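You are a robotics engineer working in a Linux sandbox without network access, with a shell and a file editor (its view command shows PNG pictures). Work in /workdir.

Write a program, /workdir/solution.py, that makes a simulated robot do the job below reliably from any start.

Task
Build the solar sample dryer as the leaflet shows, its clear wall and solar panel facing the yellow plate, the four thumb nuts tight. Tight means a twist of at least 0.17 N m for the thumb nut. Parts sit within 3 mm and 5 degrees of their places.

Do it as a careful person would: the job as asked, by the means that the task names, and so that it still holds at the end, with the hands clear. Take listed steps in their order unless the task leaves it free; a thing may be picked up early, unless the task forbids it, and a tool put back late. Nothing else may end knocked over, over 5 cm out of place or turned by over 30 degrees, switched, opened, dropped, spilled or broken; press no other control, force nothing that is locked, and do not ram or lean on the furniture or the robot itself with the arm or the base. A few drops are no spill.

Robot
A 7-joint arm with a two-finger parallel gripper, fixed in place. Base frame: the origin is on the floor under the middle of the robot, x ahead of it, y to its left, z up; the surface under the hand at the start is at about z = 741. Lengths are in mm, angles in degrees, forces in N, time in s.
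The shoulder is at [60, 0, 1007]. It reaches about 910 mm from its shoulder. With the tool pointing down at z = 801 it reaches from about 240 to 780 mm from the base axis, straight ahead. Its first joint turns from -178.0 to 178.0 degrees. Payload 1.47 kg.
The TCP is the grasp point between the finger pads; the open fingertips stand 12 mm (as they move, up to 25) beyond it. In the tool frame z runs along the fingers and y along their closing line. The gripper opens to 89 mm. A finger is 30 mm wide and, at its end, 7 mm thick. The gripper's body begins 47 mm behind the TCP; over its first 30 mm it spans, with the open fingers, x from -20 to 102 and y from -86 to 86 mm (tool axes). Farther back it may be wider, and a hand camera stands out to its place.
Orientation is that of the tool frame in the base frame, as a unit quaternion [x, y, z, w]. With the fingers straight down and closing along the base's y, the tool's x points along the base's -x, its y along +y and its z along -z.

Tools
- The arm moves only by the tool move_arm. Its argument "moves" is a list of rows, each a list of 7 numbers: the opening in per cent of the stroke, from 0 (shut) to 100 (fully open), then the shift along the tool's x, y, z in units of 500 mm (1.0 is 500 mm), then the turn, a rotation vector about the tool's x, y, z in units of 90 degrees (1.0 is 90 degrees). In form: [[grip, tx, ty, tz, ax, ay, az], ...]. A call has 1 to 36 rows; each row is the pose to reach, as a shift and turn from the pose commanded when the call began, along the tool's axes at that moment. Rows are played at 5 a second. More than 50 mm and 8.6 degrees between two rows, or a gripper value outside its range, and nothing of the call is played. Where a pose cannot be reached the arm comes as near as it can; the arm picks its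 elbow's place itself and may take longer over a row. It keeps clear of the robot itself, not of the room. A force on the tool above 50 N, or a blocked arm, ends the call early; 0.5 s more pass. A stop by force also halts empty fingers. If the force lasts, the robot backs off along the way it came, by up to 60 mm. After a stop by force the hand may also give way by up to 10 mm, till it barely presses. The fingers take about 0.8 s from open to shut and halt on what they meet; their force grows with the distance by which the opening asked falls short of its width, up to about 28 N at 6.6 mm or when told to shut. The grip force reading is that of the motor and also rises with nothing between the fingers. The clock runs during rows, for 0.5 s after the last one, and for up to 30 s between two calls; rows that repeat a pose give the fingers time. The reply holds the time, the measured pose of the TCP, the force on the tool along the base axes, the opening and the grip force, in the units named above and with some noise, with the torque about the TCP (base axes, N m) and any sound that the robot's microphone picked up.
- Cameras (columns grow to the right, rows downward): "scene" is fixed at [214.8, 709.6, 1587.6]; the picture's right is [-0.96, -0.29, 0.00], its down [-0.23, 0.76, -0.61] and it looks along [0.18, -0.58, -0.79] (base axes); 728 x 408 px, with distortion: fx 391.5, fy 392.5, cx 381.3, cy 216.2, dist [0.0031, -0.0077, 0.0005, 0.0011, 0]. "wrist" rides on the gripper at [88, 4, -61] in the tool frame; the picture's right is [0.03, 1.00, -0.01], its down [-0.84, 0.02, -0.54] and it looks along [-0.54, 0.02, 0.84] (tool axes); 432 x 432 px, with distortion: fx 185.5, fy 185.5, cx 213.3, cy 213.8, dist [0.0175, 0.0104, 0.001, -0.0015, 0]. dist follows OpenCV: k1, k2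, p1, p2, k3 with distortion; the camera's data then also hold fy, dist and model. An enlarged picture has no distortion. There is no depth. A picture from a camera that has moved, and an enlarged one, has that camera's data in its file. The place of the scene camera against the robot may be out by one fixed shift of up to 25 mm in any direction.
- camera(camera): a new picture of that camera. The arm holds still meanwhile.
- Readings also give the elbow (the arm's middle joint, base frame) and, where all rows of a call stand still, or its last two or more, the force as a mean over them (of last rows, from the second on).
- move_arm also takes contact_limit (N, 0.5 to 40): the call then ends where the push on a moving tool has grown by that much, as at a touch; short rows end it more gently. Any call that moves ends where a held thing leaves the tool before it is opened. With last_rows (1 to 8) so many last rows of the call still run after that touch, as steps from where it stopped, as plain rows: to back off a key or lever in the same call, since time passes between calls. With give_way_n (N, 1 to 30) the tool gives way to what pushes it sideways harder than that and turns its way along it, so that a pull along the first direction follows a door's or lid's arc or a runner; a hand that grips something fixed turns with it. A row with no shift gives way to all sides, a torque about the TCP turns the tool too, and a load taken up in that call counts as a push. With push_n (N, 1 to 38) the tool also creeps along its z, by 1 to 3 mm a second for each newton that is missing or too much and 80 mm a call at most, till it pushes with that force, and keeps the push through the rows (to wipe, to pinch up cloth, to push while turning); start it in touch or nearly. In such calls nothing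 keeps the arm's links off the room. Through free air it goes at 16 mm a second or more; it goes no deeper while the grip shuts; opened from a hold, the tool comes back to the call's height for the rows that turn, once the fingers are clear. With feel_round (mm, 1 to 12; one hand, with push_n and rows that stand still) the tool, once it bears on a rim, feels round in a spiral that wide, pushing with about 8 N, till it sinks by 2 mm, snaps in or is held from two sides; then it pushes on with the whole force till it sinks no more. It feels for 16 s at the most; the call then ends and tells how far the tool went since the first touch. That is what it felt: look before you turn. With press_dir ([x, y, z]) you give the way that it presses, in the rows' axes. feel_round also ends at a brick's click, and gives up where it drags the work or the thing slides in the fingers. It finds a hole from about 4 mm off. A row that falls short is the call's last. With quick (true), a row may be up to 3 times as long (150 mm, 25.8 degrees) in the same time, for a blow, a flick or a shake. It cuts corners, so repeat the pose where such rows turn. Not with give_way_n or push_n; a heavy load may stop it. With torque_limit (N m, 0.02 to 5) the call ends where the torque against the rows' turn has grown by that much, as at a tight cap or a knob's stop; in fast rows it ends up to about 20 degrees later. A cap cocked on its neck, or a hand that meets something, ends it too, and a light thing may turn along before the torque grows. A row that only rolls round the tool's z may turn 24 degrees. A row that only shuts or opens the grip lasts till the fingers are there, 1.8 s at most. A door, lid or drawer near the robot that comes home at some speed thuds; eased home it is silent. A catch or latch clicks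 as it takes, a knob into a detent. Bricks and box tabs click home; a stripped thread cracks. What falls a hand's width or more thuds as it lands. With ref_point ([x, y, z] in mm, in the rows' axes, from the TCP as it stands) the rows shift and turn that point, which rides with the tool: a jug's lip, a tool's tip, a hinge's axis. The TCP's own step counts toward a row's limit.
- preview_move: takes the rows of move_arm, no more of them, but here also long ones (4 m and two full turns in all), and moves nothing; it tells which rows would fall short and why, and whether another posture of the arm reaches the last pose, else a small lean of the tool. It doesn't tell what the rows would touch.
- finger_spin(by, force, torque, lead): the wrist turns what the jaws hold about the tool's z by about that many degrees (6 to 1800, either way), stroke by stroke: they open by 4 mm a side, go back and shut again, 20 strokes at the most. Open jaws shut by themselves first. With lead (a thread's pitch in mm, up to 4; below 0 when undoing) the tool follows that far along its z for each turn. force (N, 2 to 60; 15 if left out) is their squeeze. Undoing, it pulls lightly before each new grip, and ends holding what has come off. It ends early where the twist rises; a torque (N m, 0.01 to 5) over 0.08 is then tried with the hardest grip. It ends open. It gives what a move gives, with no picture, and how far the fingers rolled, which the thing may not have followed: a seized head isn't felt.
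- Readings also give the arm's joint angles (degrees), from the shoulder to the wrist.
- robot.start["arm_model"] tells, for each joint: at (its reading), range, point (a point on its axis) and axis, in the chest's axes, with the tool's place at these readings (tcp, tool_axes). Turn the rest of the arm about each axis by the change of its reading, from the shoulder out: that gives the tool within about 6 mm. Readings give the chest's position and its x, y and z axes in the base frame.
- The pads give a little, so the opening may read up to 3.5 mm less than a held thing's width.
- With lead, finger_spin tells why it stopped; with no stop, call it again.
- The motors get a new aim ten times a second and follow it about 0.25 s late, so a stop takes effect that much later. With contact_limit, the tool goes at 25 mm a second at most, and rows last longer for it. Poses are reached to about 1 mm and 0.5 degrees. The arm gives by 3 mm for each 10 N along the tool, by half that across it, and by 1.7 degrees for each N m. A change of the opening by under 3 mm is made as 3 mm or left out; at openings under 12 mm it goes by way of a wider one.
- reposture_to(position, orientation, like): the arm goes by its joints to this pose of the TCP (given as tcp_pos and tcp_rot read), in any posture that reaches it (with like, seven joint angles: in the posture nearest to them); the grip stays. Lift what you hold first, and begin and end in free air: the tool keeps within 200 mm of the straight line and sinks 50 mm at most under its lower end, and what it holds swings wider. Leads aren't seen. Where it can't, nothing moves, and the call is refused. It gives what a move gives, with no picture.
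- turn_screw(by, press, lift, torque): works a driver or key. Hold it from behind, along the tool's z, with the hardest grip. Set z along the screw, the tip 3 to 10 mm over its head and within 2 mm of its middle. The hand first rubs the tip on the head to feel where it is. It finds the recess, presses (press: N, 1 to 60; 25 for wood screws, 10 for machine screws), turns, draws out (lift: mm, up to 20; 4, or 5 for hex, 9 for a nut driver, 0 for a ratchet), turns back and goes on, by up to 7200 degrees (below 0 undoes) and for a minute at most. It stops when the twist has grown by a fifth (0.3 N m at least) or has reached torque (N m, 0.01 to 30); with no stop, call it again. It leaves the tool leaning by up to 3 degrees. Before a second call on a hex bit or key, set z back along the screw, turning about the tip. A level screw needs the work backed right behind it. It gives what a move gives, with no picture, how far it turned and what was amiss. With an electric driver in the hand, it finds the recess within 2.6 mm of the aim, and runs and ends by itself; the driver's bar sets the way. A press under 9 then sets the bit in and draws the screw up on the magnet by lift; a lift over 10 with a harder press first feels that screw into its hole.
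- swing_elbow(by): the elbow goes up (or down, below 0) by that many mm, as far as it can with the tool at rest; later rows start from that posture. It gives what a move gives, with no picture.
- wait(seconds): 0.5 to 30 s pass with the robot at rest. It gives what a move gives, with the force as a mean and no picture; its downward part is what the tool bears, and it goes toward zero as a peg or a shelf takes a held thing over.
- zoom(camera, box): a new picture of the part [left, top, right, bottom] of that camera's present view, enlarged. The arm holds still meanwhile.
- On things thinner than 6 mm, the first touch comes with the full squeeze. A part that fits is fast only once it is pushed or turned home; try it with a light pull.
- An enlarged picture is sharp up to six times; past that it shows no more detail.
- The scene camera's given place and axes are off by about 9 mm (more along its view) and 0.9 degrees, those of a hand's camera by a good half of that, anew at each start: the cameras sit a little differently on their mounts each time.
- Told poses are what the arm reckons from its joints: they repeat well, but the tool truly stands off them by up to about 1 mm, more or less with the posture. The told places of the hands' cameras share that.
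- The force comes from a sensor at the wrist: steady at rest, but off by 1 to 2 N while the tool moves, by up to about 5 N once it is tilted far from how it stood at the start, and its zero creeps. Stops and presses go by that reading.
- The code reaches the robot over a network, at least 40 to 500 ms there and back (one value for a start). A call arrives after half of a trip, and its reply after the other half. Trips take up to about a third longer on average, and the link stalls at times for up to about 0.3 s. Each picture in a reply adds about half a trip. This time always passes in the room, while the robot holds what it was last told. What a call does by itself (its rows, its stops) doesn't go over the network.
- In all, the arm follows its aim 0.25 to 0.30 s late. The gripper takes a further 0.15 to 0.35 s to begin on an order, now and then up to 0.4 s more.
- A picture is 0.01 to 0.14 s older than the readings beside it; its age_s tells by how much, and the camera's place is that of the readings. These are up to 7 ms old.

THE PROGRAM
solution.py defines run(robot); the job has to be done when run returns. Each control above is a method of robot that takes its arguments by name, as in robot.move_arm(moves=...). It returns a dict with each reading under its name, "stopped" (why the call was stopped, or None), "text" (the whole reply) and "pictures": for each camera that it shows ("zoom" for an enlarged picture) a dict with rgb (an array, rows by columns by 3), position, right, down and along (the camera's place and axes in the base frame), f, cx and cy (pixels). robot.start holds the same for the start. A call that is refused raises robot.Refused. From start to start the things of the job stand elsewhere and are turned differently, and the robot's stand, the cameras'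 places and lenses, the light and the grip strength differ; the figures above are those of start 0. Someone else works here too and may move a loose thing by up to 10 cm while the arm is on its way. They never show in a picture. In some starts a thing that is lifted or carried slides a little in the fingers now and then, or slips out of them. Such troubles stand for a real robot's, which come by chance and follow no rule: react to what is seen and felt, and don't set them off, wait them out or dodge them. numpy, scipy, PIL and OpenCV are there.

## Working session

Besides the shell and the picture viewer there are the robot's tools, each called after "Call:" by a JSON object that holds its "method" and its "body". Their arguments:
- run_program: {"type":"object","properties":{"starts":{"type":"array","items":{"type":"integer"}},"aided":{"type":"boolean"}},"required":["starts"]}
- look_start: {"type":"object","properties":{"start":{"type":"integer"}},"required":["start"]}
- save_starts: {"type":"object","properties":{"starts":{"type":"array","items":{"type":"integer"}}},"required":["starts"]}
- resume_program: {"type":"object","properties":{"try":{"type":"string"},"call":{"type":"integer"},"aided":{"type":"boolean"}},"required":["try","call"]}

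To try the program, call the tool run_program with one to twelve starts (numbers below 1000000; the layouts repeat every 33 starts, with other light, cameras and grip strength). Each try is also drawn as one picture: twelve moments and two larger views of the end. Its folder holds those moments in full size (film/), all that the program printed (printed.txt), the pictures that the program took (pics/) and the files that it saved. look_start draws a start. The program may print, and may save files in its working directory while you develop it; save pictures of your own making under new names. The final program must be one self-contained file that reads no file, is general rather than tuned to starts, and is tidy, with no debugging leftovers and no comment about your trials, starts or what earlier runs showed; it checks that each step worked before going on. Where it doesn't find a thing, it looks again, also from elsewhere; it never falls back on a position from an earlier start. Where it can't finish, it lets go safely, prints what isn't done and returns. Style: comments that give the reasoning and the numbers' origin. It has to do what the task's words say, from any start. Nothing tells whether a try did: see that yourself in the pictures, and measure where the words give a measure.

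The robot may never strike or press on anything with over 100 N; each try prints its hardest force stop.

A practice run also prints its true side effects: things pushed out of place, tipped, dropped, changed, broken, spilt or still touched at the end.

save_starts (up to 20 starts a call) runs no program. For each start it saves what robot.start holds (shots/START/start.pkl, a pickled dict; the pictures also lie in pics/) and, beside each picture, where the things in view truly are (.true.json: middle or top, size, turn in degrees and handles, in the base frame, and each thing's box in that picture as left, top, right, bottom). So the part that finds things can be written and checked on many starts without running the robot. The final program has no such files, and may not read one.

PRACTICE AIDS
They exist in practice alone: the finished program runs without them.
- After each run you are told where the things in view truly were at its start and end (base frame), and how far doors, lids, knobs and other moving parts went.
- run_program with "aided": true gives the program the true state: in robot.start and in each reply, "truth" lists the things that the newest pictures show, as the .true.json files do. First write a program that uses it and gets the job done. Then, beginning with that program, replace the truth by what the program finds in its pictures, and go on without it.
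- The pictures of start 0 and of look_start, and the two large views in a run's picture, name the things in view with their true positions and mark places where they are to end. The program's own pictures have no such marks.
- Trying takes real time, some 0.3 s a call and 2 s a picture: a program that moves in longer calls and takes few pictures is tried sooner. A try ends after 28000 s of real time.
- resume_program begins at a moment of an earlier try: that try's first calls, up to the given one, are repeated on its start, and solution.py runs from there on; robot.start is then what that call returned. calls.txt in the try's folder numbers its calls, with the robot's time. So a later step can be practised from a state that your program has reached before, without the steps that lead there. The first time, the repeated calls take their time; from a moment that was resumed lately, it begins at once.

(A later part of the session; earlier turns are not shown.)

```bash
cd /workdir && cat src/f_world.py src/g_find.py
```

```text
# ---------------------------------------------------------------------------------------------
# What stands where
# ---------------------------------------------------------------------------------------------

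class Thing:
    def __init__(self, name, shape, pose):
        self.name, self.shape, self.pose = name, shape, pose

    @property
    def boxes(self):
        return placed(self.pose, self.shape.boxes)

    @property
    def skin(self):
        return apply(self.pose, self.shape.skin)

    @property
    def middle(self):
        return apply(self.pose, self.shape.middle)

    def off(self, pose):
        """How far, in mm and degrees, the thing is from lying as it would at that pose."""
        angle = min(gap(pose, self.pose @ s)[1] for s in symmetries(self.name, self.shape))
        return (np.linalg.norm(self.middle - apply(pose, self.shape.middle)),
                angle_between(pose[:3, 2], self.pose[:3, 2]) if self.name == "nut" else angle)


class Body:
    """What moves with the tool, in the tool's axes: the hand and perhaps a part."""

    def __init__(self, boxes):
        self.boxes, self.skin = boxes, skin(boxes, 16)
        self.corners = np.insert(skin(boxes, 1000), 3, 1, axis=1).T


class World:
    AMPLE = 30.0  # more room than this is never asked for

    def __init__(self):
        self.things, self.wanted = [], dict(KIT)
        self.set_sizes(0.96, ROUGH_BENCH)

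    def set_sizes(self, scale, bench):
        self.scale, self.bench, self.shapes = scale, bench, make_shapes(scale)

    def named(self, *names):
        return [thing for thing in self.things if thing.name in names]

    def besides(self, thing):
        return [other for other in self.things if other is not thing]

    def missing(self):
        return [name for name, count in self.wanted.items() if len(self.named(name)) < count]

    @property
    def dryer(self):
        """The base, with all that has been built on it."""
        return self.named("base")[0]

    def join(self, thing, seat):
        self.things.remove(thing)
        self.wanted[thing.name] -= 1
        self.dryer.shape = self.shapes["base"] = self.dryer.shape.joined(thing.shape, seat)

    def round_about(self, thing):
        """The boxes of the other things that are near enough to hide some of this one."""
        return [b for other in self.besides(thing)
                if np.linalg.norm(other.middle - thing.middle) < other.shape.radius + thing.shape.radius + 80
                for b in other.boxes]

    def room(self, body, pose, things):
        """The least distance of the body at that pose from the bench and those things."""
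        points = apply(pose, body.skin)
        room = min(self.AMPLE, points[:, 2].min() - self.bench)
        for thing in things:
            shape, local = thing.shape, apply(inv(thing.pose), points)
            near = local[(np.abs(local - shape.middle) < shape.size / 2 + max(room, 0) + 10).all(1)]
            if len(near):
                room = min(room, distances(near, shape.boxes).min(),
                           distances(apply(inv(pose) @ thing.pose, shape.skin), body.boxes).min())
        return room

    def floors(self):
        """The level faces that are wide enough to lie on, each as its middle and radius."""
        return [(self.bench * UP, np.inf)] + [
            (apply(frame, half * UP), np.hypot(*half[:2])) for thing in self.things if thing.name != "fan"
            for frame, half in thing.boxes if frame[2, 2] > 0.999 and min(half[:2]) > 20]

    def at_rest(self, thing):
        """The thing's pose made exact, if it lies level on a floor within what a fit can tell."""
        shape = thing.shape
        ups = np.array([(rest @ s)[2] for rest in rests(thing.name, shape) for s in symmetries(thing.name, shape)])
        angles = angle_between(ups[:, :3], thing.pose[2, :3])
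        up = ups[angles.argmin()]
        pose = thing.pose @ about(shape.middle, turn_onto(up[:3], thing.pose[2, :3]))
        above = min((pose[2, 3] - up[3] - middle[2] for middle, radius in self.floors()
                     if np.hypot(*(thing.middle - middle)[:2]) < radius), key=abs)
        if thing.name == "base" or (angles.min() < np.degrees(2 / shape.radius) and abs(above) < 2.5):
            return raised(pose, -above)
        return None

    def agreement(self, thing, views):
        return agreement(thing.shape, thing.pose, views, self.round_about(thing))

    def fit(self, thing, views, spread, reaches=(1.5, 1.0, 0.6, 0.4)):
        def place(x, _):
            return about(thing.middle, from_twist(x)) @ thing.pose

        x, _ = fit_edges(thing.shape, views, place, spread, self.round_about(thing), reaches)
        thing.pose = place(x, None)

    def refit(self, thing, views, reach=0.0, swing=0.0):
        """Fits a thing anew, searching `reach` mm and `swing` degrees round its pose."""
        if reach:
            step = max(1.0, reach / 12)
            shifts, turns = ticks(reach, step), ticks(swing, np.degrees(step / np.hypot(*thing.shape.size[:2] / 2)))
            poses = variations(thing.pose, shift(*thing.middle), shifts, shifts, [0], [0], [0], turns)
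            thing.pose = best_of(thing.shape, views, poses, thing.pose, self.round_about(thing), step)
        if thing.name not in ("base", "rack"):
            self.fit(thing, views, (3, 3, 2, 3, 3, 3), (2.5, 1.5, 1.0, 0.6))
        level = self.at_rest(thing)
        if level is not None:
            thing.pose = level
            self.fit(thing, views, (2, 2, 0.3, 0.05, 0.05, 2))
        return self.agreement(thing, views)
# ---------------------------------------------------------------------------------------------
# Finding things: each straight edge in a picture suggests poses, and the rest of the shape's
# edges vote on them
# ---------------------------------------------------------------------------------------------

class Sought:
    """A shape, prepared for trying many poses quickly."""

    LOOKS = unit([d for d in itertools.product(range(-2, 3), repeat=3) if max(map(abs, d)) == 2])

    def __init__(self, name, shape):
        self.shape, self.rests = shape, rests(name, shape)
        self.edges = shape.edges[np.random.default_rng(0).permutation(len(shape.edges))[:160]].astype(np.float32)
        self.shown = np.array([~hidden(self.edges[:, :3], shape.middle + 400 * look, shape.boxes)
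                               for look in self.LOOKS])
        self.symmetries = symmetries(name, shape)
        self.sides, covered = [], np.zeros((0, 2, 3))
        for side in [*shape.sides, *shape.sides[:, ::-1]]:
            telling = np.linalg.norm(side[1] - side[0]) > (25 if shape.radius > 58 else 5)
            if telling and not (np.abs(covered - side).max((1, 2)) < 0.5).any():
                self.sides.append(side)
                covered = np.r_[covered, [apply(s, side) for s in self.symmetries]]

    def votes(self, poses, views, count):
        """A rough score for each pose, from `count` of the edge points."""
        total, weight = np.zeros(len(poses)), np.full(len(poses), 0.2 * count)
        middles = poses[:, :3, :3] @ self.shape.middle + poses[:, :3, 3]
        for view in views:
            spare = self.shape.radius * view.f / 600
            near = np.flatnonzero((np.abs(view.project(middles) - view.size / 2) < view.size / 2 + spare).all(1))
            for some in np.array_split(near, len(near) // 3000 + 1) if len(near) else []:
                looks = np.einsum("nij,ni->nj", poses[some, :3, :3], view.eye - middles[some])
                seen = (inv(view.pose) @ poses[some]).astype(np.float32)
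                turns = seen[:, :3, :3].transpose(0, 2, 1)
                match, length = view.match(self.edges[:count, :3] @ turns + seen[:, None, :3, 3],
                                           self.edges[:count, 3:] @ turns, view.coarse_code)
                length = length * self.shown[(looks @ self.LOOKS.T).argmax(1), :count]
                total[some] += (match * length).sum(1)
                weight[some] += length.sum(1)
        return total / weight

    def best(self, poses, views, count, keep):
        return poses[np.argsort(-self.votes(poses, views, count))[:keep]]

    def resting_on(self, floor, view, strokes):
        """Poses, at rest on a floor of that height, that put a side of the shape on a stroke."""
        rays, poses = np.r_[strokes, strokes[:, ::-1]], [np.zeros((0, 4, 4))]
        rays = rays[(rays[..., 2] < -0.2).all(1)]
        for rest, side in itertools.product(self.rests, self.sides):
            a, b = apply(rest, side)
            if hidden(side.mean(0)[None], apply(inv(rest), [0, 0, 900]), self.shape.boxes)[0]:
                continue
            ends = view.eye + rays * ((floor + np.array([a[2], b[2]]) - view.eye[2]) / rays[..., 2])[..., None]
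            run = (ends[:, 1] - ends[:, 0]) * [1, 1, 0]
            full = np.hypot(*(b - a)[:2])
            short = full - np.linalg.norm(run, axis=1)
            # A piece of a level side will do, if it begins at the side's end.
            fits = (short > -2.5) & (short < (0.62 * full if abs(a[2] - b[2]) < 1 else 5))
            starts = ends[fits, 0] - unit(run[fits]) * np.minimum(short[fits, None] / 2, 1.2)
            yaws = heading(run[fits].T) - heading(b - a)
            poses.append(from_twists(starts, yaws[:, None] * UP) @ shift(*-a) @ rest)
        return np.concatenate(poses)

    def along(self, start, end):
        """Poses, at any slant, that put a side of the shape on this line in space."""
        poses = [np.zeros((0, 4, 4))]
        for (p, q), (a, b) in itertools.product([(start, end), (end, start)], self.sides):
            short = np.linalg.norm(b - a) - np.linalg.norm(q - p)
            if -3 < short < 0.62 * np.linalg.norm(b - a):
                way = unit(q - p)
                lever = np.linalg.norm(np.cross(self.edges[:, :3] - a, unit(b - a)), axis=1).max()
                rolls = np.arange(0, 360, np.clip(np.degrees(4 / lever), 2.5, 12))
                poses.append(from_twists(p - way * min(short / 2, 1.2), rolls[:, None] * way)
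                             @ turn_onto(b - a, way) @ shift(*-a))
        return np.concatenate(poses)

    def distinct(self, poses, count):
        """The first so many of the poses that differ by more than the shape's symmetries."""
        corners = self.shape.middle + CORNERS[[0, 3, 5, 6]] * self.shape.size / 2
        kept, marks = [], np.zeros((0, 4, 3))
        for pose in poses:
            if not (np.linalg.norm(marks - apply(pose, corners), axis=2).max(1) < 7).any():
                kept.append(pose)
                marks = np.r_[marks, [apply(pose @ s, corners) for s in self.symmetries]]
                if len(kept) == count:
                    break
        return kept


def lines_in_space(views, bench, known):
    """The ends of the straight edges that several pictures agree on, and that lie on none of the
    known boxes; the clearest first."""
    lines = [np.zeros((0, 2, 3))]
    for a, b in itertools.combinations(views, 2):
        if np.linalg.norm(a.eye - b.eye) > 260:
            continue
        # A stroke and its camera span a plane; the edge is where two such planes meet.
        planes_a, planes_b = (unit(np.cross(v.strokes[:, 0], v.strokes[:, 1])) for v in (a, b))
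        depths = (planes_b @ (b.eye - a.eye)) / (a.strokes @ planes_b.T + 1e-9)
        heights = a.eye[2] + a.strokes[..., 2:] * depths - bench
        i, j = np.nonzero(((heights > -4) & (heights < 220)).all(1) & (np.abs(planes_a @ planes_b.T) < 0.99))
        ends = a.eye + a.strokes[i] * depths[i, :, j][..., None]
        run = b.strokes[j, 1:] - b.strokes[j, :1]
        low, high = np.sort(dot(unit(ends - b.eye) - b.strokes[j, :1], run) / dot(run, run)).T
        lines.append(ends[np.minimum(high, 1) - np.maximum(low, 0) > 0.6 * (np.maximum(high, 1) - np.minimum(low, 0))])
    lines = np.concatenate(lines)[:30000]
    if not len(lines):
        return []
    runs = lines[:, 1:] - lines[:, :1]
    points, support = lines[:, :1] + np.linspace(0.05, 0.95, 9)[:, None] * runs, 0
    for view in views:
        match, length = view.match(apply(inv(view.pose), points), unit(runs) @ view.pose[:3, :3], view.coarse_code)
        support = support + ((match - 0.35) * (length > 0)).mean(1)
    return [lines[k] for k in np.argsort(-support * np.linalg.norm(runs[:, 0], axis=1)**0.3)[:2000]
            if np.median(distances(points[k], known)) > 2]


class Finder:
    FOUND = 0.28  # even a blurred, grainy camera matches a true pose better than this
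    EXPECTED = 0.2  # less will do where no wide search has had the chance to fit noise

    def __init__(self, world):
        self.world = world
        self.doubted = []  # things that a close look did not bear out
        self.let_go = None  # the part that last left the fingers, as it was then

    def homes(self, name):
        """Where the kit's stands would hold a part, with the play that they leave it."""
        world, stand, places = self.world, None, []
        if name.endswith("wall"):
            stand, places = "rack", [shift(x, y, RACK_FLOOR) @ turn(x=lean) for y, _ in RACK_SLOTS
                                     for x in (-2, 0, 2) for lean in ticks(6, 1.5)]
        elif name == "mast":
            stand, places = "holder", [shift(z=HOLDER_FLOOR)]
        elif name == "panel":
            stand, places = "holder", [shift(0, PEG_Y, PEG_TOP - PANEL_BORE) @ turn(z=a) for a in range(0, 360, 90)]
        poses = [thing.pose @ scaled(place, world.scale) for thing in world.named(stand) for place in places]
        poses = list(self.vacant(np.reshape(poses, (-1, 4, 4)), world.shapes[name]))
        if self.let_go and self.let_go.name == name:  # a rod, a groove or a socket may have guided its fall
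            falls = [raised(self.let_go.pose, -d) for d in np.arange(-4, self.let_go.skin[:, 2].min() - world.bench, 2)]
            poses += [pose for pose in falls if world.room(world.shapes[name], pose, world.things) < 1]
        return np.reshape(poses, (-1, 4, 4))

    def suggestions(self, sought, views, lines):
        """Poses that the pictures' strokes, and those lines in space, suggest; the best first."""
        poses = []
        for view, (middle, radius) in itertools.product(views, self.world.floors()):
            if radius == np.inf or view.shows(middle + 0.5 * radius * CORNERS).any():
                some = sought.resting_on(middle[2], view, view.strokes)
                poses.append(sought.best(some[np.hypot(*(some[:, :2, 3] - middle[:2]).T) < radius], [view], 60, 100))
        slanted = (some for line in lines if len(some := sought.along(*line)))
        poses += [sought.best(some, views, 60, 20) for some in itertools.islice(slanted, 100)]
        return self.vacant(sought.best(np.concatenate(poses), views, 160, 3000), sought.shape)[:800]

    def vacant(self, poses, shape):
        """The poses that don't put the shape's middle where a known thing is."""
        middles = poses[:, :3] @ np.r_[shape.middle, 1]
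        vacant = distances(middles, self.known_boxes()) > 1
        for thing in self.world.things:
            vacant &= np.linalg.norm(middles - thing.middle, axis=1) > 10
        return poses[vacant]

    def known_boxes(self):
        return [b for thing in self.world.things for b in thing.boxes]

    def find(self, name, views, count, lines):
        """Up to so many things of that name besides the known ones, each with its agreement."""
        shapes, at_home = self.world.shapes, []
        # A short wall would fit on a long one's edges and the other way round, so both are tried.
        for rival in (name, "black wall" if name == "louvred wall" else "louvred wall")[:1 + name.endswith("wall")]:
            sought = Sought(rival, shapes[rival])
            poses = sought.distinct(sought.best(self.homes(rival), views, 160, 120), 10)
            at_home += [Thing(rival, shapes[rival], pose) for pose in poses]
        found = [(thing, seen) for thing, seen in self.confirm(at_home, [], views) if thing.name == name]
        if len(found) < count or lines:
            sought = Sought(name, shapes[name])
            poses = sought.distinct(self.suggestions(sought, views, lines), 3 * count + 6)
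            found = self.confirm([thing for thing, _ in found], [Thing(name, shapes[name], p) for p in poses], views)
        if _S.get("verbose"): log("  cand", name, *["|" * (k == count) + "%.2f/%.1f" % s[:2] for k, (t, s) in enumerate(found[:count + 2])])  #DBG
        return found[:count]

    def confirm(self, at_home, astray, views):
        """Those of the guessed things that hold up when they are fitted; the surest first."""
        world, found = self.world, []
        # Turned half round on its face, the panel differs only by its socket, which is often hidden.
        twins = [Thing(thing.name, thing.shape, thing.pose @ PANEL_FACE @ turn(z=180) @ inv(PANEL_FACE))
                 for thing in astray if thing.name == "panel"]
        for thing in at_home + astray + twins:
            seen = world.refit(thing, self.showing(thing, views))
            doubts = sum(other.name == thing.name and max(other.off(thing.pose)) < 6 for other in self.doubted)
            if doubts < 3 and seen.sureness > (self.EXPECTED if thing in at_home else self.FOUND):
                # A thing rests on something, and doesn't pass through any but its stand.
                if thing in at_home or abs(world.room(thing.shape, thing.pose, world.things)) < 3.5:
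                    found.append((thing, seen))
        # Of readings of the same edges, the true one explains most or, in a near tie, needs no prop.
        kept = []
        found.sort(key=lambda pair: -pair[1].evidence * (1 if world.at_rest(pair[0]) is None else 1.15))
        for thing, seen in found:
            if all(distances(thing.skin, other.boxes).min() > -1 for other, _ in kept):
                kept.append((thing, seen))
        return sorted(kept, key=lambda pair: -pair[1].sureness)

    def spot_base(self, view):
        """The base as one picture shows it, with its evidence. Its size isn't known yet, so its
        distance is left free."""
        world, best = self.world, (None, 0)
        sought = Sought("base", world.shapes["base"])
        poses = np.concatenate([sought.resting_on(ROUGH_BENCH + d, view, view.strokes) for d in ticks(48, 6)])
        strips = [[(x, y, DECK) for x in ticks(45, 3)] for y in (-82.5, -65)]  # on the plate, and beside it
        for pose, yaw in itertools.product(sought.distinct(sought.best(poses, [view], 160, 200), 4), (0, 180)):
            base = Thing("base", sought.shape, pose @ turn(z=yaw))
            world.fit(base, [view], (4, 4, 10, 1, 1, 2), (4, 3, 2, 1))
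            seen = world.agreement(base, [view])
            plate, deck = (view.colours(apply(base.pose, np.multiply(s, world.scale))) + 20 for s in strips)
            if seen.match > self.FOUND and seen.evidence > best[1] and len(plate) and len(deck):
                red, _, blue = np.median(plate, 0) / np.median(deck, 0)
                if red > 1.3 and red > 1.2 * blue:
                    best = base, seen.evidence
        return best

    @staticmethod
    def showing(thing, views):
        return [view for view in views if view.shows(thing.skin[::5]).any()]

    def take_stock(self, views, fallen=False):
        """Forgets things that are no longer in their places, and finds missing ones. With
        `fallen`, it also looks for things that lean on others."""
        world = self.world
        for thing in list(world.things):
            some = self.showing(thing, views)
            if thing.name != "leaflet" and world.agreement(thing, some).sights > 1.2:
                if world.refit(thing, some, 6, 5).match < self.FOUND:
                    log("forget", thing.name, thing.middle, np.array(world.agreement(thing, some)))  #DBG
                    world.things.remove(thing)
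        unexplained, explained = views, 0
        for name in world.missing():
            for thing in world.things[explained:]:
                others = world.round_about(thing)
                unexplained = [view.without(thing.shape, thing.pose, others) for view in unexplained]
            explained = len(world.things)
            lines = lines_in_space(unexplained, world.bench, self.known_boxes()) if fallen else []
            found = self.find(name, unexplained, world.wanted[name] - len(world.named(name)), lines)
            log("found", name, [(t.middle.round(), round(angle_between(t.pose[:3, 2], UP)), np.array(s[:2])) for t, s in found])  #DBG
            world.things += [thing for thing, _ in found]
        self.name_long_walls(views)

    def name_long_walls(self, views):
        """The black and the clear wall have one shape; the darker is the black one."""
        walls = self.world.named("black wall", "clear wall")
        tones = [np.concatenate([view.colours(wall.middle + 0.98 * (wall.skin - wall.middle),
                                              self.world.round_about(wall)) for view in views]) for wall in walls]
        if len(walls) == 2 and min(map(len, tones)) > 100:
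            log("wall tones", [np.median(t) for t in tones])  #DBG
            darker = int(np.median(tones[1]) < np.median(tones[0]))
            walls[darker].name, walls[1 - darker].name = "black wall", "clear wall"
```

```bash
cd /workdir && cat src/h_plan.py
```

```text
# ---------------------------------------------------------------------------------------------
# Planning: which grasp takes a part to its seat, by way of which stops to grip it anew, and
# which shove helps where no grasp will do
# ---------------------------------------------------------------------------------------------

class Grasp:
    """A tool pose in a part's axes. In `frame`, it closes across `width` along y, leans about
    that line, and has the pads' lowest point at `floor`."""

    def __init__(self, frame, width, floor, lean, cost=0):
        cos, sin = np.cos(np.radians(lean)), abs(np.sin(np.radians(lean)))
        # The point 10 mm behind the tips lies over the origin. The pads' corners have a radius of 4 mm.
        height = floor + 4 + 6 * cos + 11 * sin
        self.tool = frame @ pointing_down([0, 0, height], 0, lean) @ shift(z=10 - fingertip(width))
        self.width, self.cost = width, cost


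# Down on the bench, the camera lets the hand lean by 35 degrees to one side and the cable box by
# 55 to the other: just enough for a quarter turn.
LEANS = (0, 10, -10, 20, -20, 28, -28, 35, -35, 45, -45, 55, -55)


def grasps_of(name, scale):
    over, flat, across = turn(y=90), turn(x=90), turn(z=90)
    end = (SHORT_WALL if name == "louvred wall" else LONG_WALL) / 2
    sites = {  # frame, width, floor, cost; the part's symmetries give the rest
        "post": [(shift(), 23.9, 67, 0), (shift(z=76) @ over, 23.9, -10, 1),
                 (shift(z=90) @ over, 23.9, -3, 2), (shift(z=52) @ over, 23.9, -3, 2)],
        "wall": [(shift(), 3.9, 60, 0), (shift(end - 35), 3.9, 48, 1), (shift(end - 10), 3.9, 68, 2),
                 (shift(0, 0, 44) @ over, 3.9, end - 24, 2),
                 *[(shift(x, 0, 44) @ flat, WALL_HEIGHT, floor, cost)  # by its edges
                   for x in (0, end - 35, end - 12) for floor, cost in ((-7, 3), (-1.9, 4))]],
        "screen": [(shift(), 11.8, 12, 0), (across, 39.6, 12, 1),  # by its handle
                   (shift(77) @ across, 7.9, 14, 3), (shift(77, 0, 32) @ across @ over, 7.9, 30, 4),
                   (shift(y=48), 5.8, 4.5, 4)],  # by an end plate or a rail
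        "roof": [(shift(), 52.2, 7.5, 0), (across, 52.2, 7.5, 0),  # by the fan's frame
                 (shift(y=MAST_Y), 20.9, 7.5, 4), (shift(y=MAST_Y) @ across, 20.9, 7.5, 4)],
        "nut": [(shift(), 24.4, 3.5, 0), (shift(z=16) @ over, 24.4, -10, 1),
                (shift(z=-3) @ over, 24.4, -15, 1)],
        "fan": [(shift(), 43.8, 16, 0),  # above the rim of the frame that it goes into
                (shift(z=19) @ over, 43.8, -2, 1), (shift(z=9) @ over, 43.8, -2, 1)],
        "mast": [(shift(), 12, 48, 0), (shift(z=62) @ over, 12, -5, 1), (shift(z=42) @ over, 12, -5, 2)],
        "panel": [(PANEL_FACE, 55.9, -13, 0), *[(PANEL_FACE @ shift(x), 55.9, -8, 2) for x in (-38, 0, 38)],
                  # Tipped, it has an edge on the bench, which a finger can only reach at a slant.
                  *[(PANEL_FACE @ shift(x, 0, -3) @ turn(x=30), 51.4, -14.5, 5) for x in (-28, 28)],
                  (PANEL_FACE @ shift(z=-3) @ turn(x=-90), 6, 13, 3),  # by its faces
                  (shift(z=8) @ across @ turn(y=-135), 19, -10, 3)],  # by its socket
    }[name.split()[-1]]
    return [Grasp(scaled(frame, scale) @ turn(z=yaw), width * scale, floor * scale, lean, cost)
            for frame, width, floor, cost in sites for yaw in (0, 180) for lean in LEANS]


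# Where a part may be set down: its pose in the axes of a host (or of the world, with no host),
# and the heights above that pose at which it may meet a rim on the way down.
Place = namedtuple("Place", "host pose rims")
# tool: the grasp's pose on the part as it lies now. openings: to take it, and to let it go.
Carry = namedtuple("Carry", "tool width openings place")
# The thing goes through `poses`, touched from the side `back` of one of `points` (both in its own axes).
Shove = namedtuple("Shove", "poses points back cost path")


def effort(poses, rise):
    """What it costs to work at these tool poses, and to rise from them; infinite out of reach."""
    lean = angle_between(poses[..., :3, 2], -UP)
    costs, steep = np.full(lean.shape, np.inf), lean < 73
    worst = np.maximum(strain(poses[steep]), strain(raised(poses[steep], rise)))
    roll = posture(poses[steep])[0][6]
    costs[steep] = np.where(worst < 0.97, worst**2 + (lean[steep] / 35)**2 + (roll / 200)**2, np.inf)
    return costs


class Planner:
    CARRY = 3.0  # the cost of each further pick, on the scale of effort()
    WRIST = Body([box(110, 110, 110)])

    def __init__(self, world, cameras):
        self.world, self.cameras, self.hands = world, cameras, {}
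        self.tried = []  # the tool poses at which this step's picks and shoves began
        # What lies between the things' feet is known to be bench.
        feet = np.concatenate([thing.skin for thing in world.things])
        self.ground = cv2.convexHull(feet[np.abs(feet[:, 2] - world.bench) < 8, :2].astype(np.float32))

    def hand(self, opening):
        if opening not in self.hands:
            self.hands[opening] = Body(self.cameras.hand(opening))
        return self.hands[opening]

    def inland(self, point):
        return cv2.pointPolygonTest(self.ground, (float(point[0]), float(point[1])), True)

    def where(self, place):
        return self.world.named(place.host)[0].pose @ place.pose if place.host else place.pose

    def crowding(self, pose, opening, things):
        """What it costs that the hand has little room. The fingertips may come down to a floor."""
        room = min(self.world.room(self.hand(opening), raised(pose, 3), things),
                   self.world.room(self.WRIST, shift(*posture(pose)[1]), things))
        return (3 / room)**2 if room > 1.5 else np.inf

    def tries(self, pose):
        return sum(max(gap(pose, other)) < 12 for other in self.tried)

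    def opening_for(self, pose, width, part, things):
        """The cost of opening the fingers round a part, and how far they open: less where it is tight."""
        for play, cost in ((15, 0), (6, 2)):
            opening = min(width + play, STROKE)
            cost += self.crowding(pose, opening, things)
            if cost < 3:
                break
        overhung = any(self.world.room(self.hand(opening), withdrawn(pose, d), [part]) < -0.5 for d in (12, 24, 36))
        return np.inf if overhung else cost, opening

    def grasps(self, thing):
        """The grasps that keep the thing clear of the hand's body, and their poses on each of its turns."""
        grasps = [g for g in grasps_of(thing.name, self.world.scale)
                  if distances(apply(inv(g.tool), thing.shape.skin), self.hand(STROKE).boxes[-6:]).min() > 4]
        return grasps, np.array([np.array(symmetries(thing.name, thing.shape)) @ g.tool for g in grasps])

    def rough_costs(self, grasps, poses, rise):
        """The costs (grasp, turn) of gripping at these poses, with only the bench in the way."""
        lows = np.array([(p[:, 2] @ self.hand(g.width).corners).min(1) for g, p in zip(grasps, poses)])
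        costs, clear = np.full(lows.shape, np.inf), lows > self.world.bench - 1.5
        costs[clear] = effort(poses[clear], rise)
        return costs + np.array([[grasp.cost / 2] for grasp in grasps])

    def free_spots(self, thing):
        """A few points of the bench, within easy reach, that have room for the thing."""
        spots = np.array([at_bearing(bearing, distance, self.world.bench)
                          for bearing in range(-80, 120, 4) for distance in range(400, 640, 30)])
        boxes = [b for other in self.world.besides(thing) for b in other.boxes]
        spare = np.minimum(distances(spots + 15 * UP, boxes), [2 * self.inland(spot) for spot in spots])
        merit = np.minimum(spare - thing.shape.radius, 70) - 0.04 * np.linalg.norm(spots - thing.middle, axis=1)
        for _ in range(4):
            yield (spot := spots[merit.argmax()])
            merit[np.linalg.norm(spots - spot, axis=1) < 90] = -np.inf

    def bench_places(self, thing, lies):
        """Free places to set the thing down, lying in each of those ways."""
        shape, others = thing.shape, self.world.besides(thing)
        poses = [shift(*spot) @ turn(z=yaw) @ shift(*-apply(lie, shape.middle)[:2]) @ lie
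                 for spot in self.free_spots(thing) for lie in lies for yaw in range(0, 360, 30)]
        return [Place(None, pose, [0]) for pose in poses if self.world.room(shape, raised(pose, 8), others) > 7]

    def rack_places(self, wall):
        """Free slots, in which a wall can stand as usual or on its end."""
        world, size, places = self.world, wall.shape.size, []
        on_end = shift(z=size[0] / 2) @ turn(y=90) @ shift(*-wall.shape.middle)
        for rack, (y, length) in itertools.product(world.named("rack"), RACK_SLOTS):
            slot = scaled(shift(0, y, RACK_FLOOR), world.scale)
            middle = apply(rack.pose @ slot, wall.shape.middle)
            if all(np.linalg.norm(other.middle - middle) > 20 for other in world.besides(wall)):
                places += [Place("rack", pose, [(RACK_TOP - RACK_FLOOR) * world.scale])
                           for pose in [slot @ on_end] + [slot] * int(length * world.scale > size[0])]
        return places

    def move_aside(self, thing):
        """A Carry to a free place, if the dryer, once grown, would keep the hand from the thing."""
        later = copy.copy(self)
        later.world = copy.copy(self.world)
        grown = Thing("base", Shape(self.world.scale, 20, [box(212, 172, (0, ROOF_TOP))]), self.world.dryer.pose)
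        later.world.things = self.world.things + [grown]
        if distances(thing.skin, grown.boxes).min() > 80:
            return None
        places = later.bench_places(thing, [shift()])
        return self.route(thing, [], places) if places and not later.route(thing, [], places) else None

    def next_move(self, thing, seat):
        """What comes first on the thing's way to its seat: a Carry, a Shove or, failing both, None."""
        goals, shoves = [seat], self.shoves(thing)
        if thing.name == "panel" and thing.pose[2, 2] < -0.5:
            # It lies on its face. Stood on its edge, and 10 degrees beyond, it sinks onto its socket.
            goals = self.bench_places(thing, [lying(thing.shape, turn(x=100)[:3, 2])])
        if goals and (move := self.route(thing, shoves, goals)):
            return move
        spot = next(self.free_spots(thing))
        shoves.sort(key=lambda shove: np.linalg.norm(shove.poses[-1][:3, 3] - spot))
        return next((done for shove in shoves if (done := self.stroke(thing, shove))), None)

    def route(self, thing, shoves, goals):
        """The first move on the cheapest way to one of the goals, or None if there is no way.

        Places are the nodes of a graph, and a grasp that works at two of them links them. Room for
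        the hand is slow to reckon, so it is checked only along the way that looks best so far.
        """
        others, turns = self.world.besides(thing), symmetries(thing.name, thing.shape)
        grasps, tools = self.grasps(thing)
        starts = [Place(None, pose, [0]) for pose in [thing.pose] + [shove.poses[-1] for shove in shoves]]
        places = starts + goals + self.bench_places(thing, rests(thing.name, thing.shape))
        places += self.rack_places(thing) if thing.name.endswith("wall") else []
        # Over the bench, a part may be let go a few millimetres early, if the fingers touch first.
        poses = [[self.where(place) for place in places],
                 [raised(self.where(place), 0 if place.host else 5) for place in places]]
        costs = np.array([[self.rough_costs(grasps, pose @ tools, place.rims[0] + 25)
                           for pose, place in zip(some, places)] for some in poses])
        costs[1, :len(starts)] = np.inf
        outset = np.r_[0, [shove.cost for shove in shoves], np.full(len(places) - len(starts), np.inf)]
        openings = {}  # of the uses that have been checked: (take or put, place, grasp, turn)
        while True:
            (take, put), total, came = costs.min(3), outset, []
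            for _ in range(4):  # at most so many carries
                held = total[:, None] + take
                arrived = held.min(0) + put + self.CARRY
                came.append((held.argmin(0), arrived.argmin(1)))
                total = np.minimum(outset, arrived.min(1))
            node, uses = len(starts) + total[len(starts):][:len(goals)].argmin(), []
            if total[node] == np.inf:
                return None
            while node >= len(starts):
                sources, by = came.pop()
                g = by[node]
                uses = [(k, n, g, costs[k, n, g].argmin()) for k, n in enumerate((sources[g], node))] + uses
                node = sources[g]
            unchecked = set(uses) - set(openings)
            for use in unchecked:
                k, n, g, s = use
                part, tool = Thing(thing.name, thing.shape, poses[k][n]), poses[k][n] @ tools[g, s]
                cost, openings[use] = self.opening_for(tool, grasps[g].width, part, others)
                costs[use] += cost + 2 * self.tries(tool)**2
            if unchecked:
                continue
            log("plan", thing.name, [(int(n), int(g), round(costs[k, n, g, s], 1), to_polar(poses[k][n] @ tools[g, s]).round()) for k, n, g, s in uses])  #DBG
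            if node == 0:
                (_, _, g, first), (_, n, _, second) = uses[:2]
                place = places[n]._replace(pose=places[n].pose @ turns[second] @ inv(turns[first]))
                return Carry(tools[g, first], grasps[g].width, [openings[use] for use in uses[:2]], place)
            if shove := self.stroke(thing, shoves[node - 1]):
                return shove
            outset[node] = np.inf

    def touch(self, thing, pose, point, orientation, back, clearance):
        """The shut hand's pose with its tips drawn back from a point of the thing, which lies at
        `pose`, until they are that clear of it."""
        hand = shift(*apply(pose, point)) @ orientation @ shift(z=-fingertip(0))
        fingers = apply(inv(pose) @ hand, self.fingers)
        length = 200.0
        while length > 0 and (free := distances(fingers + length * back, thing.shape.boxes).min() - clearance) > 0.1:
            length -= free
        return shift(*pose[:3, :3] @ back * length) @ hand

    @cached_property
    def fingers(self):
        return skin(self.hand(0).boxes[:6], 4)

    def stroke(self, thing, shove):
        """The shove with the easiest path of the shut fingertips that does it, or None."""
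        others, poses, back = self.world.besides(thing), shove.poses, shove.back
        bearing, way = bearing_of(thing.middle)[0], (poses[-1] - poses[0]) @ np.r_[shove.points[0], 1]
        turns = np.array([turn(z=side) @ turn(y=-lean) @ pointing_down([0, 0, 0], heading(way) - side + roll)
                          for lean in (0, 8, 15, 22, 30, 40, 50)
                          for side in bearing + np.arange(0, 360, 30 if lean else 360)
                          for roll in range(0, 360, 90)])
        for point in shove.points:
            efforts = np.max([effort(shift(*apply(pose, point + 25 * back)) @ turns @ shift(z=-fingertip(0)), 40)
                              for pose in poses], 0)
            for k in np.argsort(efforts)[:np.isfinite(efforts).sum()]:
                path = [self.touch(thing, poses[0], point, turns[k], back, 5)]
                if self.tries(path[0]) > 1:
                    return None
                if np.isfinite(effort(path[0], 40) + self.crowding(path[0], 0, self.world.things)):
                    path += [self.touch(thing, pose, point, turns[k], back, -0.5) for pose in poses]
                    if all(np.isfinite(effort(pose, 0) + self.crowding(pose, 0, others)) for pose in path):
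                        return shove._replace(path=np.array(path))
        return None

    def shoves(self, thing):
        """The ways to slide or swing a thing that keep it on the bench and off the others."""
        world, others, shoves = self.world, self.world.besides(thing), []
        long_side = max(thing.pose[:3, :3].T * thing.shape.size[:, None] * [1, 1, 0], key=np.linalg.norm)
        slides = [(np.r_[apply(turn(z=angle), distance * unit(long_side)), 0, 0, 0], 0, distance / 50)
                  for angle in range(0, 360, 30) for distance in (35, 80)]
        swings = [(np.r_[0, 0, 0, 0, 0, angle], lever, abs(angle) / 60)
                  for angle in (-60, -35, 35, 60) for lever in (-0.4, 0.4) if thing.shape.radius > 35]
        if thing.name == "panel" and thing.pose[2, 2] > 0.98:
            slides = []  # it would topple off its socket
        low, high = thing.skin[:, 2].min(), thing.skin[:, 2].max()
        levels = [low + 18] if not slides else np.arange(low + 1.2, high - 2, max(5, (high - low) / 5))
        for twist, lever, cost in slides + swings:
            poses = [about(thing.middle, from_twist(twist * k)) @ thing.pose for k in np.linspace(0, 1, 7)]
            rooms = [world.room(thing.shape, raised(pose, 4), others) for pose in poses]
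            inland = self.inland(apply(poses[-1], thing.shape.middle))
            if min(rooms) > min(rooms[0], 3) - 1 and inland > min(self.inland(thing.middle) - 1, 20):
                # A finger is wide enough to push with 11 mm of it to spare, which keeps the hand off the dryer.
                aside = unit(np.cross(UP, twist[:3]))
                aside *= 11 * np.sign(dot(aside, thing.middle - world.dryer.middle))
                points = apply(inv(thing.pose), [[*(thing.middle + lever * long_side + offset)[:2], z]
                                                 for offset in (0, aside) for z in levels])
                back = unit(points[0] - apply(inv(poses[0]) @ poses[1], points[0]))
                shoves.append(Shove(poses, points, back, 2 * self.CARRY + cost, None))
        return shoves
```

```bash
cd /workdir && cat src/i_look.py
```

```text
# ---------------------------------------------------------------------------------------------
# Getting about and looking round
# ---------------------------------------------------------------------------------------------

class Scout:
    def __init__(self, robot):
        self.robot = robot
        self.arm = Arm(robot)
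        self.cameras = Cameras(robot, self.arm)
        self.world = World()
        self.finder = Finder(self.world)
        self.eyes = ["wrist"]  # the cameras that are calibrated
        self.held, self.hold, self.held_width = None, None, 0.0  # hold: the part's pose on the tool
        self.retries = 0  # each one moves the viewpoints, so that a second look shows something new
        _S["job"] = self; note_truth(robot.start)  #DBG

    def move(self, poses, **options):
        """Plays poses like Arm.play, and raises Trouble if the held part has gone."""
        arrived = self.arm.play(poses, **options)
        if self.held and ("left the tool" in (self.arm.reply["stopped"] or "")
                          or self.arm.width < 0.4 * self.held_width):
            part = self.part_with()
            self.world.things.remove(part)
            raise Trouble(f"the {part.name} slipped out", part.middle)
        return arrived

    def part_with(self):
        part, self.held = self.held, None
        part.pose = self.arm.pose @ self.hold
        self.finder.let_go = copy.copy(part)
        return part

    def rooms(self, poses):
        """The room round the hand, and what it holds, at each of these poses."""
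        boxes = self.cameras.hand(max(self.arm.width, self.arm.opening))
        body = Body(boxes + (placed(self.hold, self.held.shape.boxes) if self.held else []))
        return (self.world.room(body, pose, self.world.besides(self.held)) for pose in poses)

    def travel(self, goal):
        """Rises as far as needed, sweeps round the robot and comes down on the goal."""
        start = self.arm.aim
        for height in min(start[2, 3], goal[2, 3]) + np.arange(0, 400, 25):
            up, down = ([end] + [eased(end, h) for h in np.arange(height, end[2, 3], -35)[::-1]]
                        for end in (start, goal))
            way = round_robot(up[-1], down[-1])
            if all(room > 20 for room in self.rooms(up[-1:] + way)):
                break
        sabotage(self, up[1:] + way + down[::-1] + [goal])  #DBG
        if not self.move(up[1:] + way + down[::-1] + [goal]):
            raise Trouble("the arm did not get where it was sent", self.arm.pose[:3, 3])
        if max(np.divide(gap(goal, self.arm.pose), (3, 1))) > 1: log("travel off", np.array(gap(goal, self.arm.pose)), self.arm.joints, posture(goal)[0])  #DBG

    def hover(self, pose, least):
        """Travels to the lowest free place that lies at least so far over a pose."""
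        poses = [eased(raised(withdrawn(pose, 25), -25), pose[2, 3] + h) for h in range(least, 300, 12)]
        self.travel(next((p for p, room in zip(poses, self.rooms(poses)) if room > 12), poses[-1]))

    def place_camera(self, point, yaw, lean):
        """The tool pose that puts the hand's camera at that point."""
        pose = pointing_down([0, 0, 0], yaw, lean)
        return shift(*point - apply(pose, self.cameras.mount[:3, 3])) @ pose

    def vantage(self, eye, target):
        """An easy tool pose with the camera at `eye`, in which the hand hides little round the target."""
        ring, hand = target + 90 * CORNERS * [1, 1, 0.3], self.cameras.hand(STROKE)

        def cost(pose):
            seen = apply(inv(pose @ self.cameras.mount), ring)
            lost = (np.abs(seen[:, :2]).max(1) > seen[:, 2]) | hidden(ring, eye, placed(pose, hand))
            return (lost.mean() + strain(pose)**4 + angle_between(seen.mean(0), UP) / 200
                    + np.abs(posture(pose)[0][[4, 6]]) @ [1 / 150, 1 / 400])

        return min((self.place_camera(eye, bearing_of(eye)[0] + roll, lean)
                    for roll in ticks(90, 30) for lean in range(0, 50, 8)), key=cost)

    def raise_elbow(self, aloft=False):
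        """The arm picks its elbow's place itself. Once that has wandered, reach can't be foretold."""
        if abs(self.arm.joints[2]) > 25 or abs(self.arm.joints[4]) > 125:
            log("reposture", self.arm.joints)  #DBG
            bearing = to_polar(self.arm.aim)[0]
            high = self.place_camera(at_bearing(bearing, 500, self.world.bench + 420), bearing, 23)
            if self.world.things and not aloft:
                with suppress(Trouble):  # with its elbow astray, the arm may fall a little short
                    self.travel(high)
            self.arm.reposture(high)

    def sweep(self, bearings, distance, height, lean, margin):
        """Pictures of the bench from an arc round the robot."""
        views = []
        for bearing in np.add(bearings, wrap(9 * self.retries, 24)):
            self.raise_elbow(aloft=bool(views))
            self.travel(self.place_camera(at_bearing(bearing, distance, self.world.bench + height), bearing, lean))
            views.append(self.cameras.view("wrist", at_bearing(bearing, distance, self.world.bench), margin))
            views[-1].doubt = 0.5  # the arm's own error changes along the arc
        return views

    def survey(self, fallen=False):
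        """Takes stock of all that lies within reach."""
        self.arm.opening = STROKE
        views = (self.sweep(np.linspace(105, -75, 10), 400, 410, -5, 205)
                 + self.sweep(np.linspace(-75, 105, 15), 660, 450, 23, 245))
        keep("survey", self, views)  #DBG
        self.finder.take_stock(views, fallen)

    def look_round(self, point):
        """Takes stock within 190 mm of a place, from its four sides and from above."""
        self.arm.opening = STROKE
        target, (bearing, distance), views = np.r_[point[:2], self.world.bench + 40], bearing_of(point), []
        places = [(-85, -70, 0), (-85, 70, 0), (0, 0, 0), (85, 70, 0), (85, -70, 0)]
        for aside, out, _ in apply(turn(z=wrap(19 * self.retries, 50)), places):
            eye = at_bearing(bearing + np.degrees(aside / max(distance, 300)), np.clip(distance, 310, 650) + out,
                             self.world.bench + 365)
            self.raise_elbow()
            self.hover(raised(self.vantage(eye, target), -30), 30)
            views.append(self.cameras.view("wrist", target, 175))
            views[-1].doubt = 0.3
        views += [self.cameras.view(camera, target, 150) for camera in self.eyes[1:]]
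        keep("round", self, views)  #DBG
        self.finder.take_stock(views, fallen=True)
        show("round", views[2::3], self.world.things)  #DBG

    def search(self, names):
        """Looks in ever more places until nothing of those names is missing."""
        sides = [lambda x=x, y=y: self.world.named("base") and self.look_round(apply(self.world.dryer.pose, [x, y, 0]))
                 for x, y in ((170, 0), (0, 150), (-170, 0), (0, -150))]  # the dryer hides what lies beside it
        looks = [lambda: self.survey(fallen=True), *sides]
        while missing := [name for name in names if name in self.world.missing()]:
            if not looks:
                raise Hopeless(f"the {missing[0]} was not found")
            looks.pop(0)()

    def calibrate_hand_camera(self):
        """Finds the base, and from several sides of it the camera's true seat on the hand, the
        kit's scale and the bench's height."""
        world = self.world
        views = self.sweep(range(90, -61, -30), 500, 440, 23, 330)
        spotted = [(*self.finder.spot_base(view), view) for view in views]
        base, _, view = max(spotted, key=lambda entry: entry[1])
        if base is None:
            raise Trouble("the base was not found")
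        ray = base.pose[:3, 3] - view.eye
        rough = shift(*view.eye + ray * (ROUGH_BENCH - view.eye[2]) / ray[2]) @ turn(z=heading(base.pose[:3, 0]))
        views, sightings = [], []
        for side, lean, out, height in ((0, 25, 0, 360), (-80, 20, 0, 350), (-130, 0, 90, 320), (0, 0, 70, 320),
                                        (0, 20, -90, 350), (80, 20, 0, 350), (130, 0, 90, 320), (30, 25, 0, 450)):
            yaw = bearing_of(rough[:3, 3])[0] + side
            self.travel(self.place_camera(rough[:3, 3] + apply(turn(z=yaw), [out, 0, height]), yaw, lean))
            views.append(self.cameras.view("wrist", apply(rough, base.shape.skin), 25))
            views[-1].doubt = 0.3
            sightings.append(self.finder.spot_base(views[-1])[0])
        pairs = [(view, seen.pose) for view, seen in zip(views, sightings) if seen and max(gap(rough, seen.pose)) < 60]
        if len(pairs) < 4:
            raise Trouble("the base was not seen from enough sides")

        def place(x, view):
            """x: the camera's error (six numbers), the base's shift and turn, and its growth."""
            return (view.pose @ inv(from_twist(x[:6])) @ inv(view.pose)
                    @ rough @ shift(*x[6:9]) @ turn(z=x[9]) @ np.diag([1 + x[10]] * 3 + [1]))

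        def misses(x):
            corners = CORNERS * [85, 65, 20] + 40 * UP
            return np.r_[np.ravel([view.project(apply(place(x, view), corners)) - view.project(apply(pose, corners))
                                   for view, pose in pairs]), x / spread]

        spread = np.array([6, 6, 9, 0.6, 0.6, 0.6, 15, 15, 10, 5, 0.04])
        first = least_squares(misses, np.zeros(11), loss="soft_l1", x_scale=spread).x
        x, share = fit_edges(base.shape, views, lambda x, view: place(first + x, view), spread, [], (2.5, 1.5, 1, 0.6, 0.4))
        x += first
        log("cal", x, share, len(pairs), [round(s[1]) for s in spotted])  #DBG
        if share < 0.3:
            raise Trouble("the pictures of the base do not agree")
        pose = rough @ shift(*x[6:9]) @ turn(z=x[9])
        self.cameras.correction["wrist"] = from_twist(x[:6])
        world.set_sizes(world.scale * (1 + x[10]), pose[2, 3])
        world.things = [Thing("base", world.shapes["base"], pose)]

    def calibrate_scene_camera(self):
        """Corrects the scene camera's pose until it sees things where the hand's camera does."""
        world, cameras = self.world, self.cameras
        base, marks = world.dryer, world.named("rack", "roof", "screen", "holder", "post")
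        everything = base.shape
        for thing in marks:
            everything = everything.joined(thing.shape, inv(base.pose) @ thing.pose)
        others = [b for thing in world.besides(base) if thing not in marks for b in thing.boxes]

        def correct(shape, views, start, spread, hiding):
            frame = shift(*start[:3, 3] - views[0].eye) @ views[0].pose
            for view in views:
                view.doubt = 0.01 if view is views[0] else 0.7
            x, share = fit_edges(shape, views, lambda x, _: frame @ from_twist(x) @ inv(frame) @ start, spread,
                                 hiding, (4, 3, 2, 1.5, 1, 0.6))
            seen = frame @ from_twist(x) @ inv(frame) @ start
            cameras.correction["scene"] = (cameras.correction["scene"] @ inv(views[0].pose)
                                           @ base.pose @ inv(seen) @ views[0].pose)
            log("scene", x, share)  #DBG
            return share > 0.25

        bearing = bearing_of(base.middle)[0]
        away = np.sign(wrap(bearing - bearing_of(cameras.lenses["scene"]["position"])[0]))
        for aside in (60, -60, 100):  # places for the arm, to be out of the picture
            cameras.correction["scene"] = np.eye(4)
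            self.travel(from_polar([np.clip(bearing + away * aside, -90, 115), 440, world.bench + 340, 0, 0, 0]))
            view = cameras.view("scene", base.skin, 55)
            poses = variations(base.pose, view.pose, ticks(60, 2), ticks(60, 2), ticks(25, 25), [0], [0], [0])
            start = best_of(base.shape, [view], poses, base.pose, world.round_about(base), 2)
            if correct(base.shape, [view], start, (5, 5, 15, 1, 1, 1), world.round_about(base)):
                views = [cameras.view("scene", thing.skin, 20) for thing in [base] + world.named("rack", "roof", "screen")]
                if correct(everything, views, base.pose, (1, 1, 5, 0.4, 0.4, 0.2), others):
                    self.eyes.append("scene")
                    return
```

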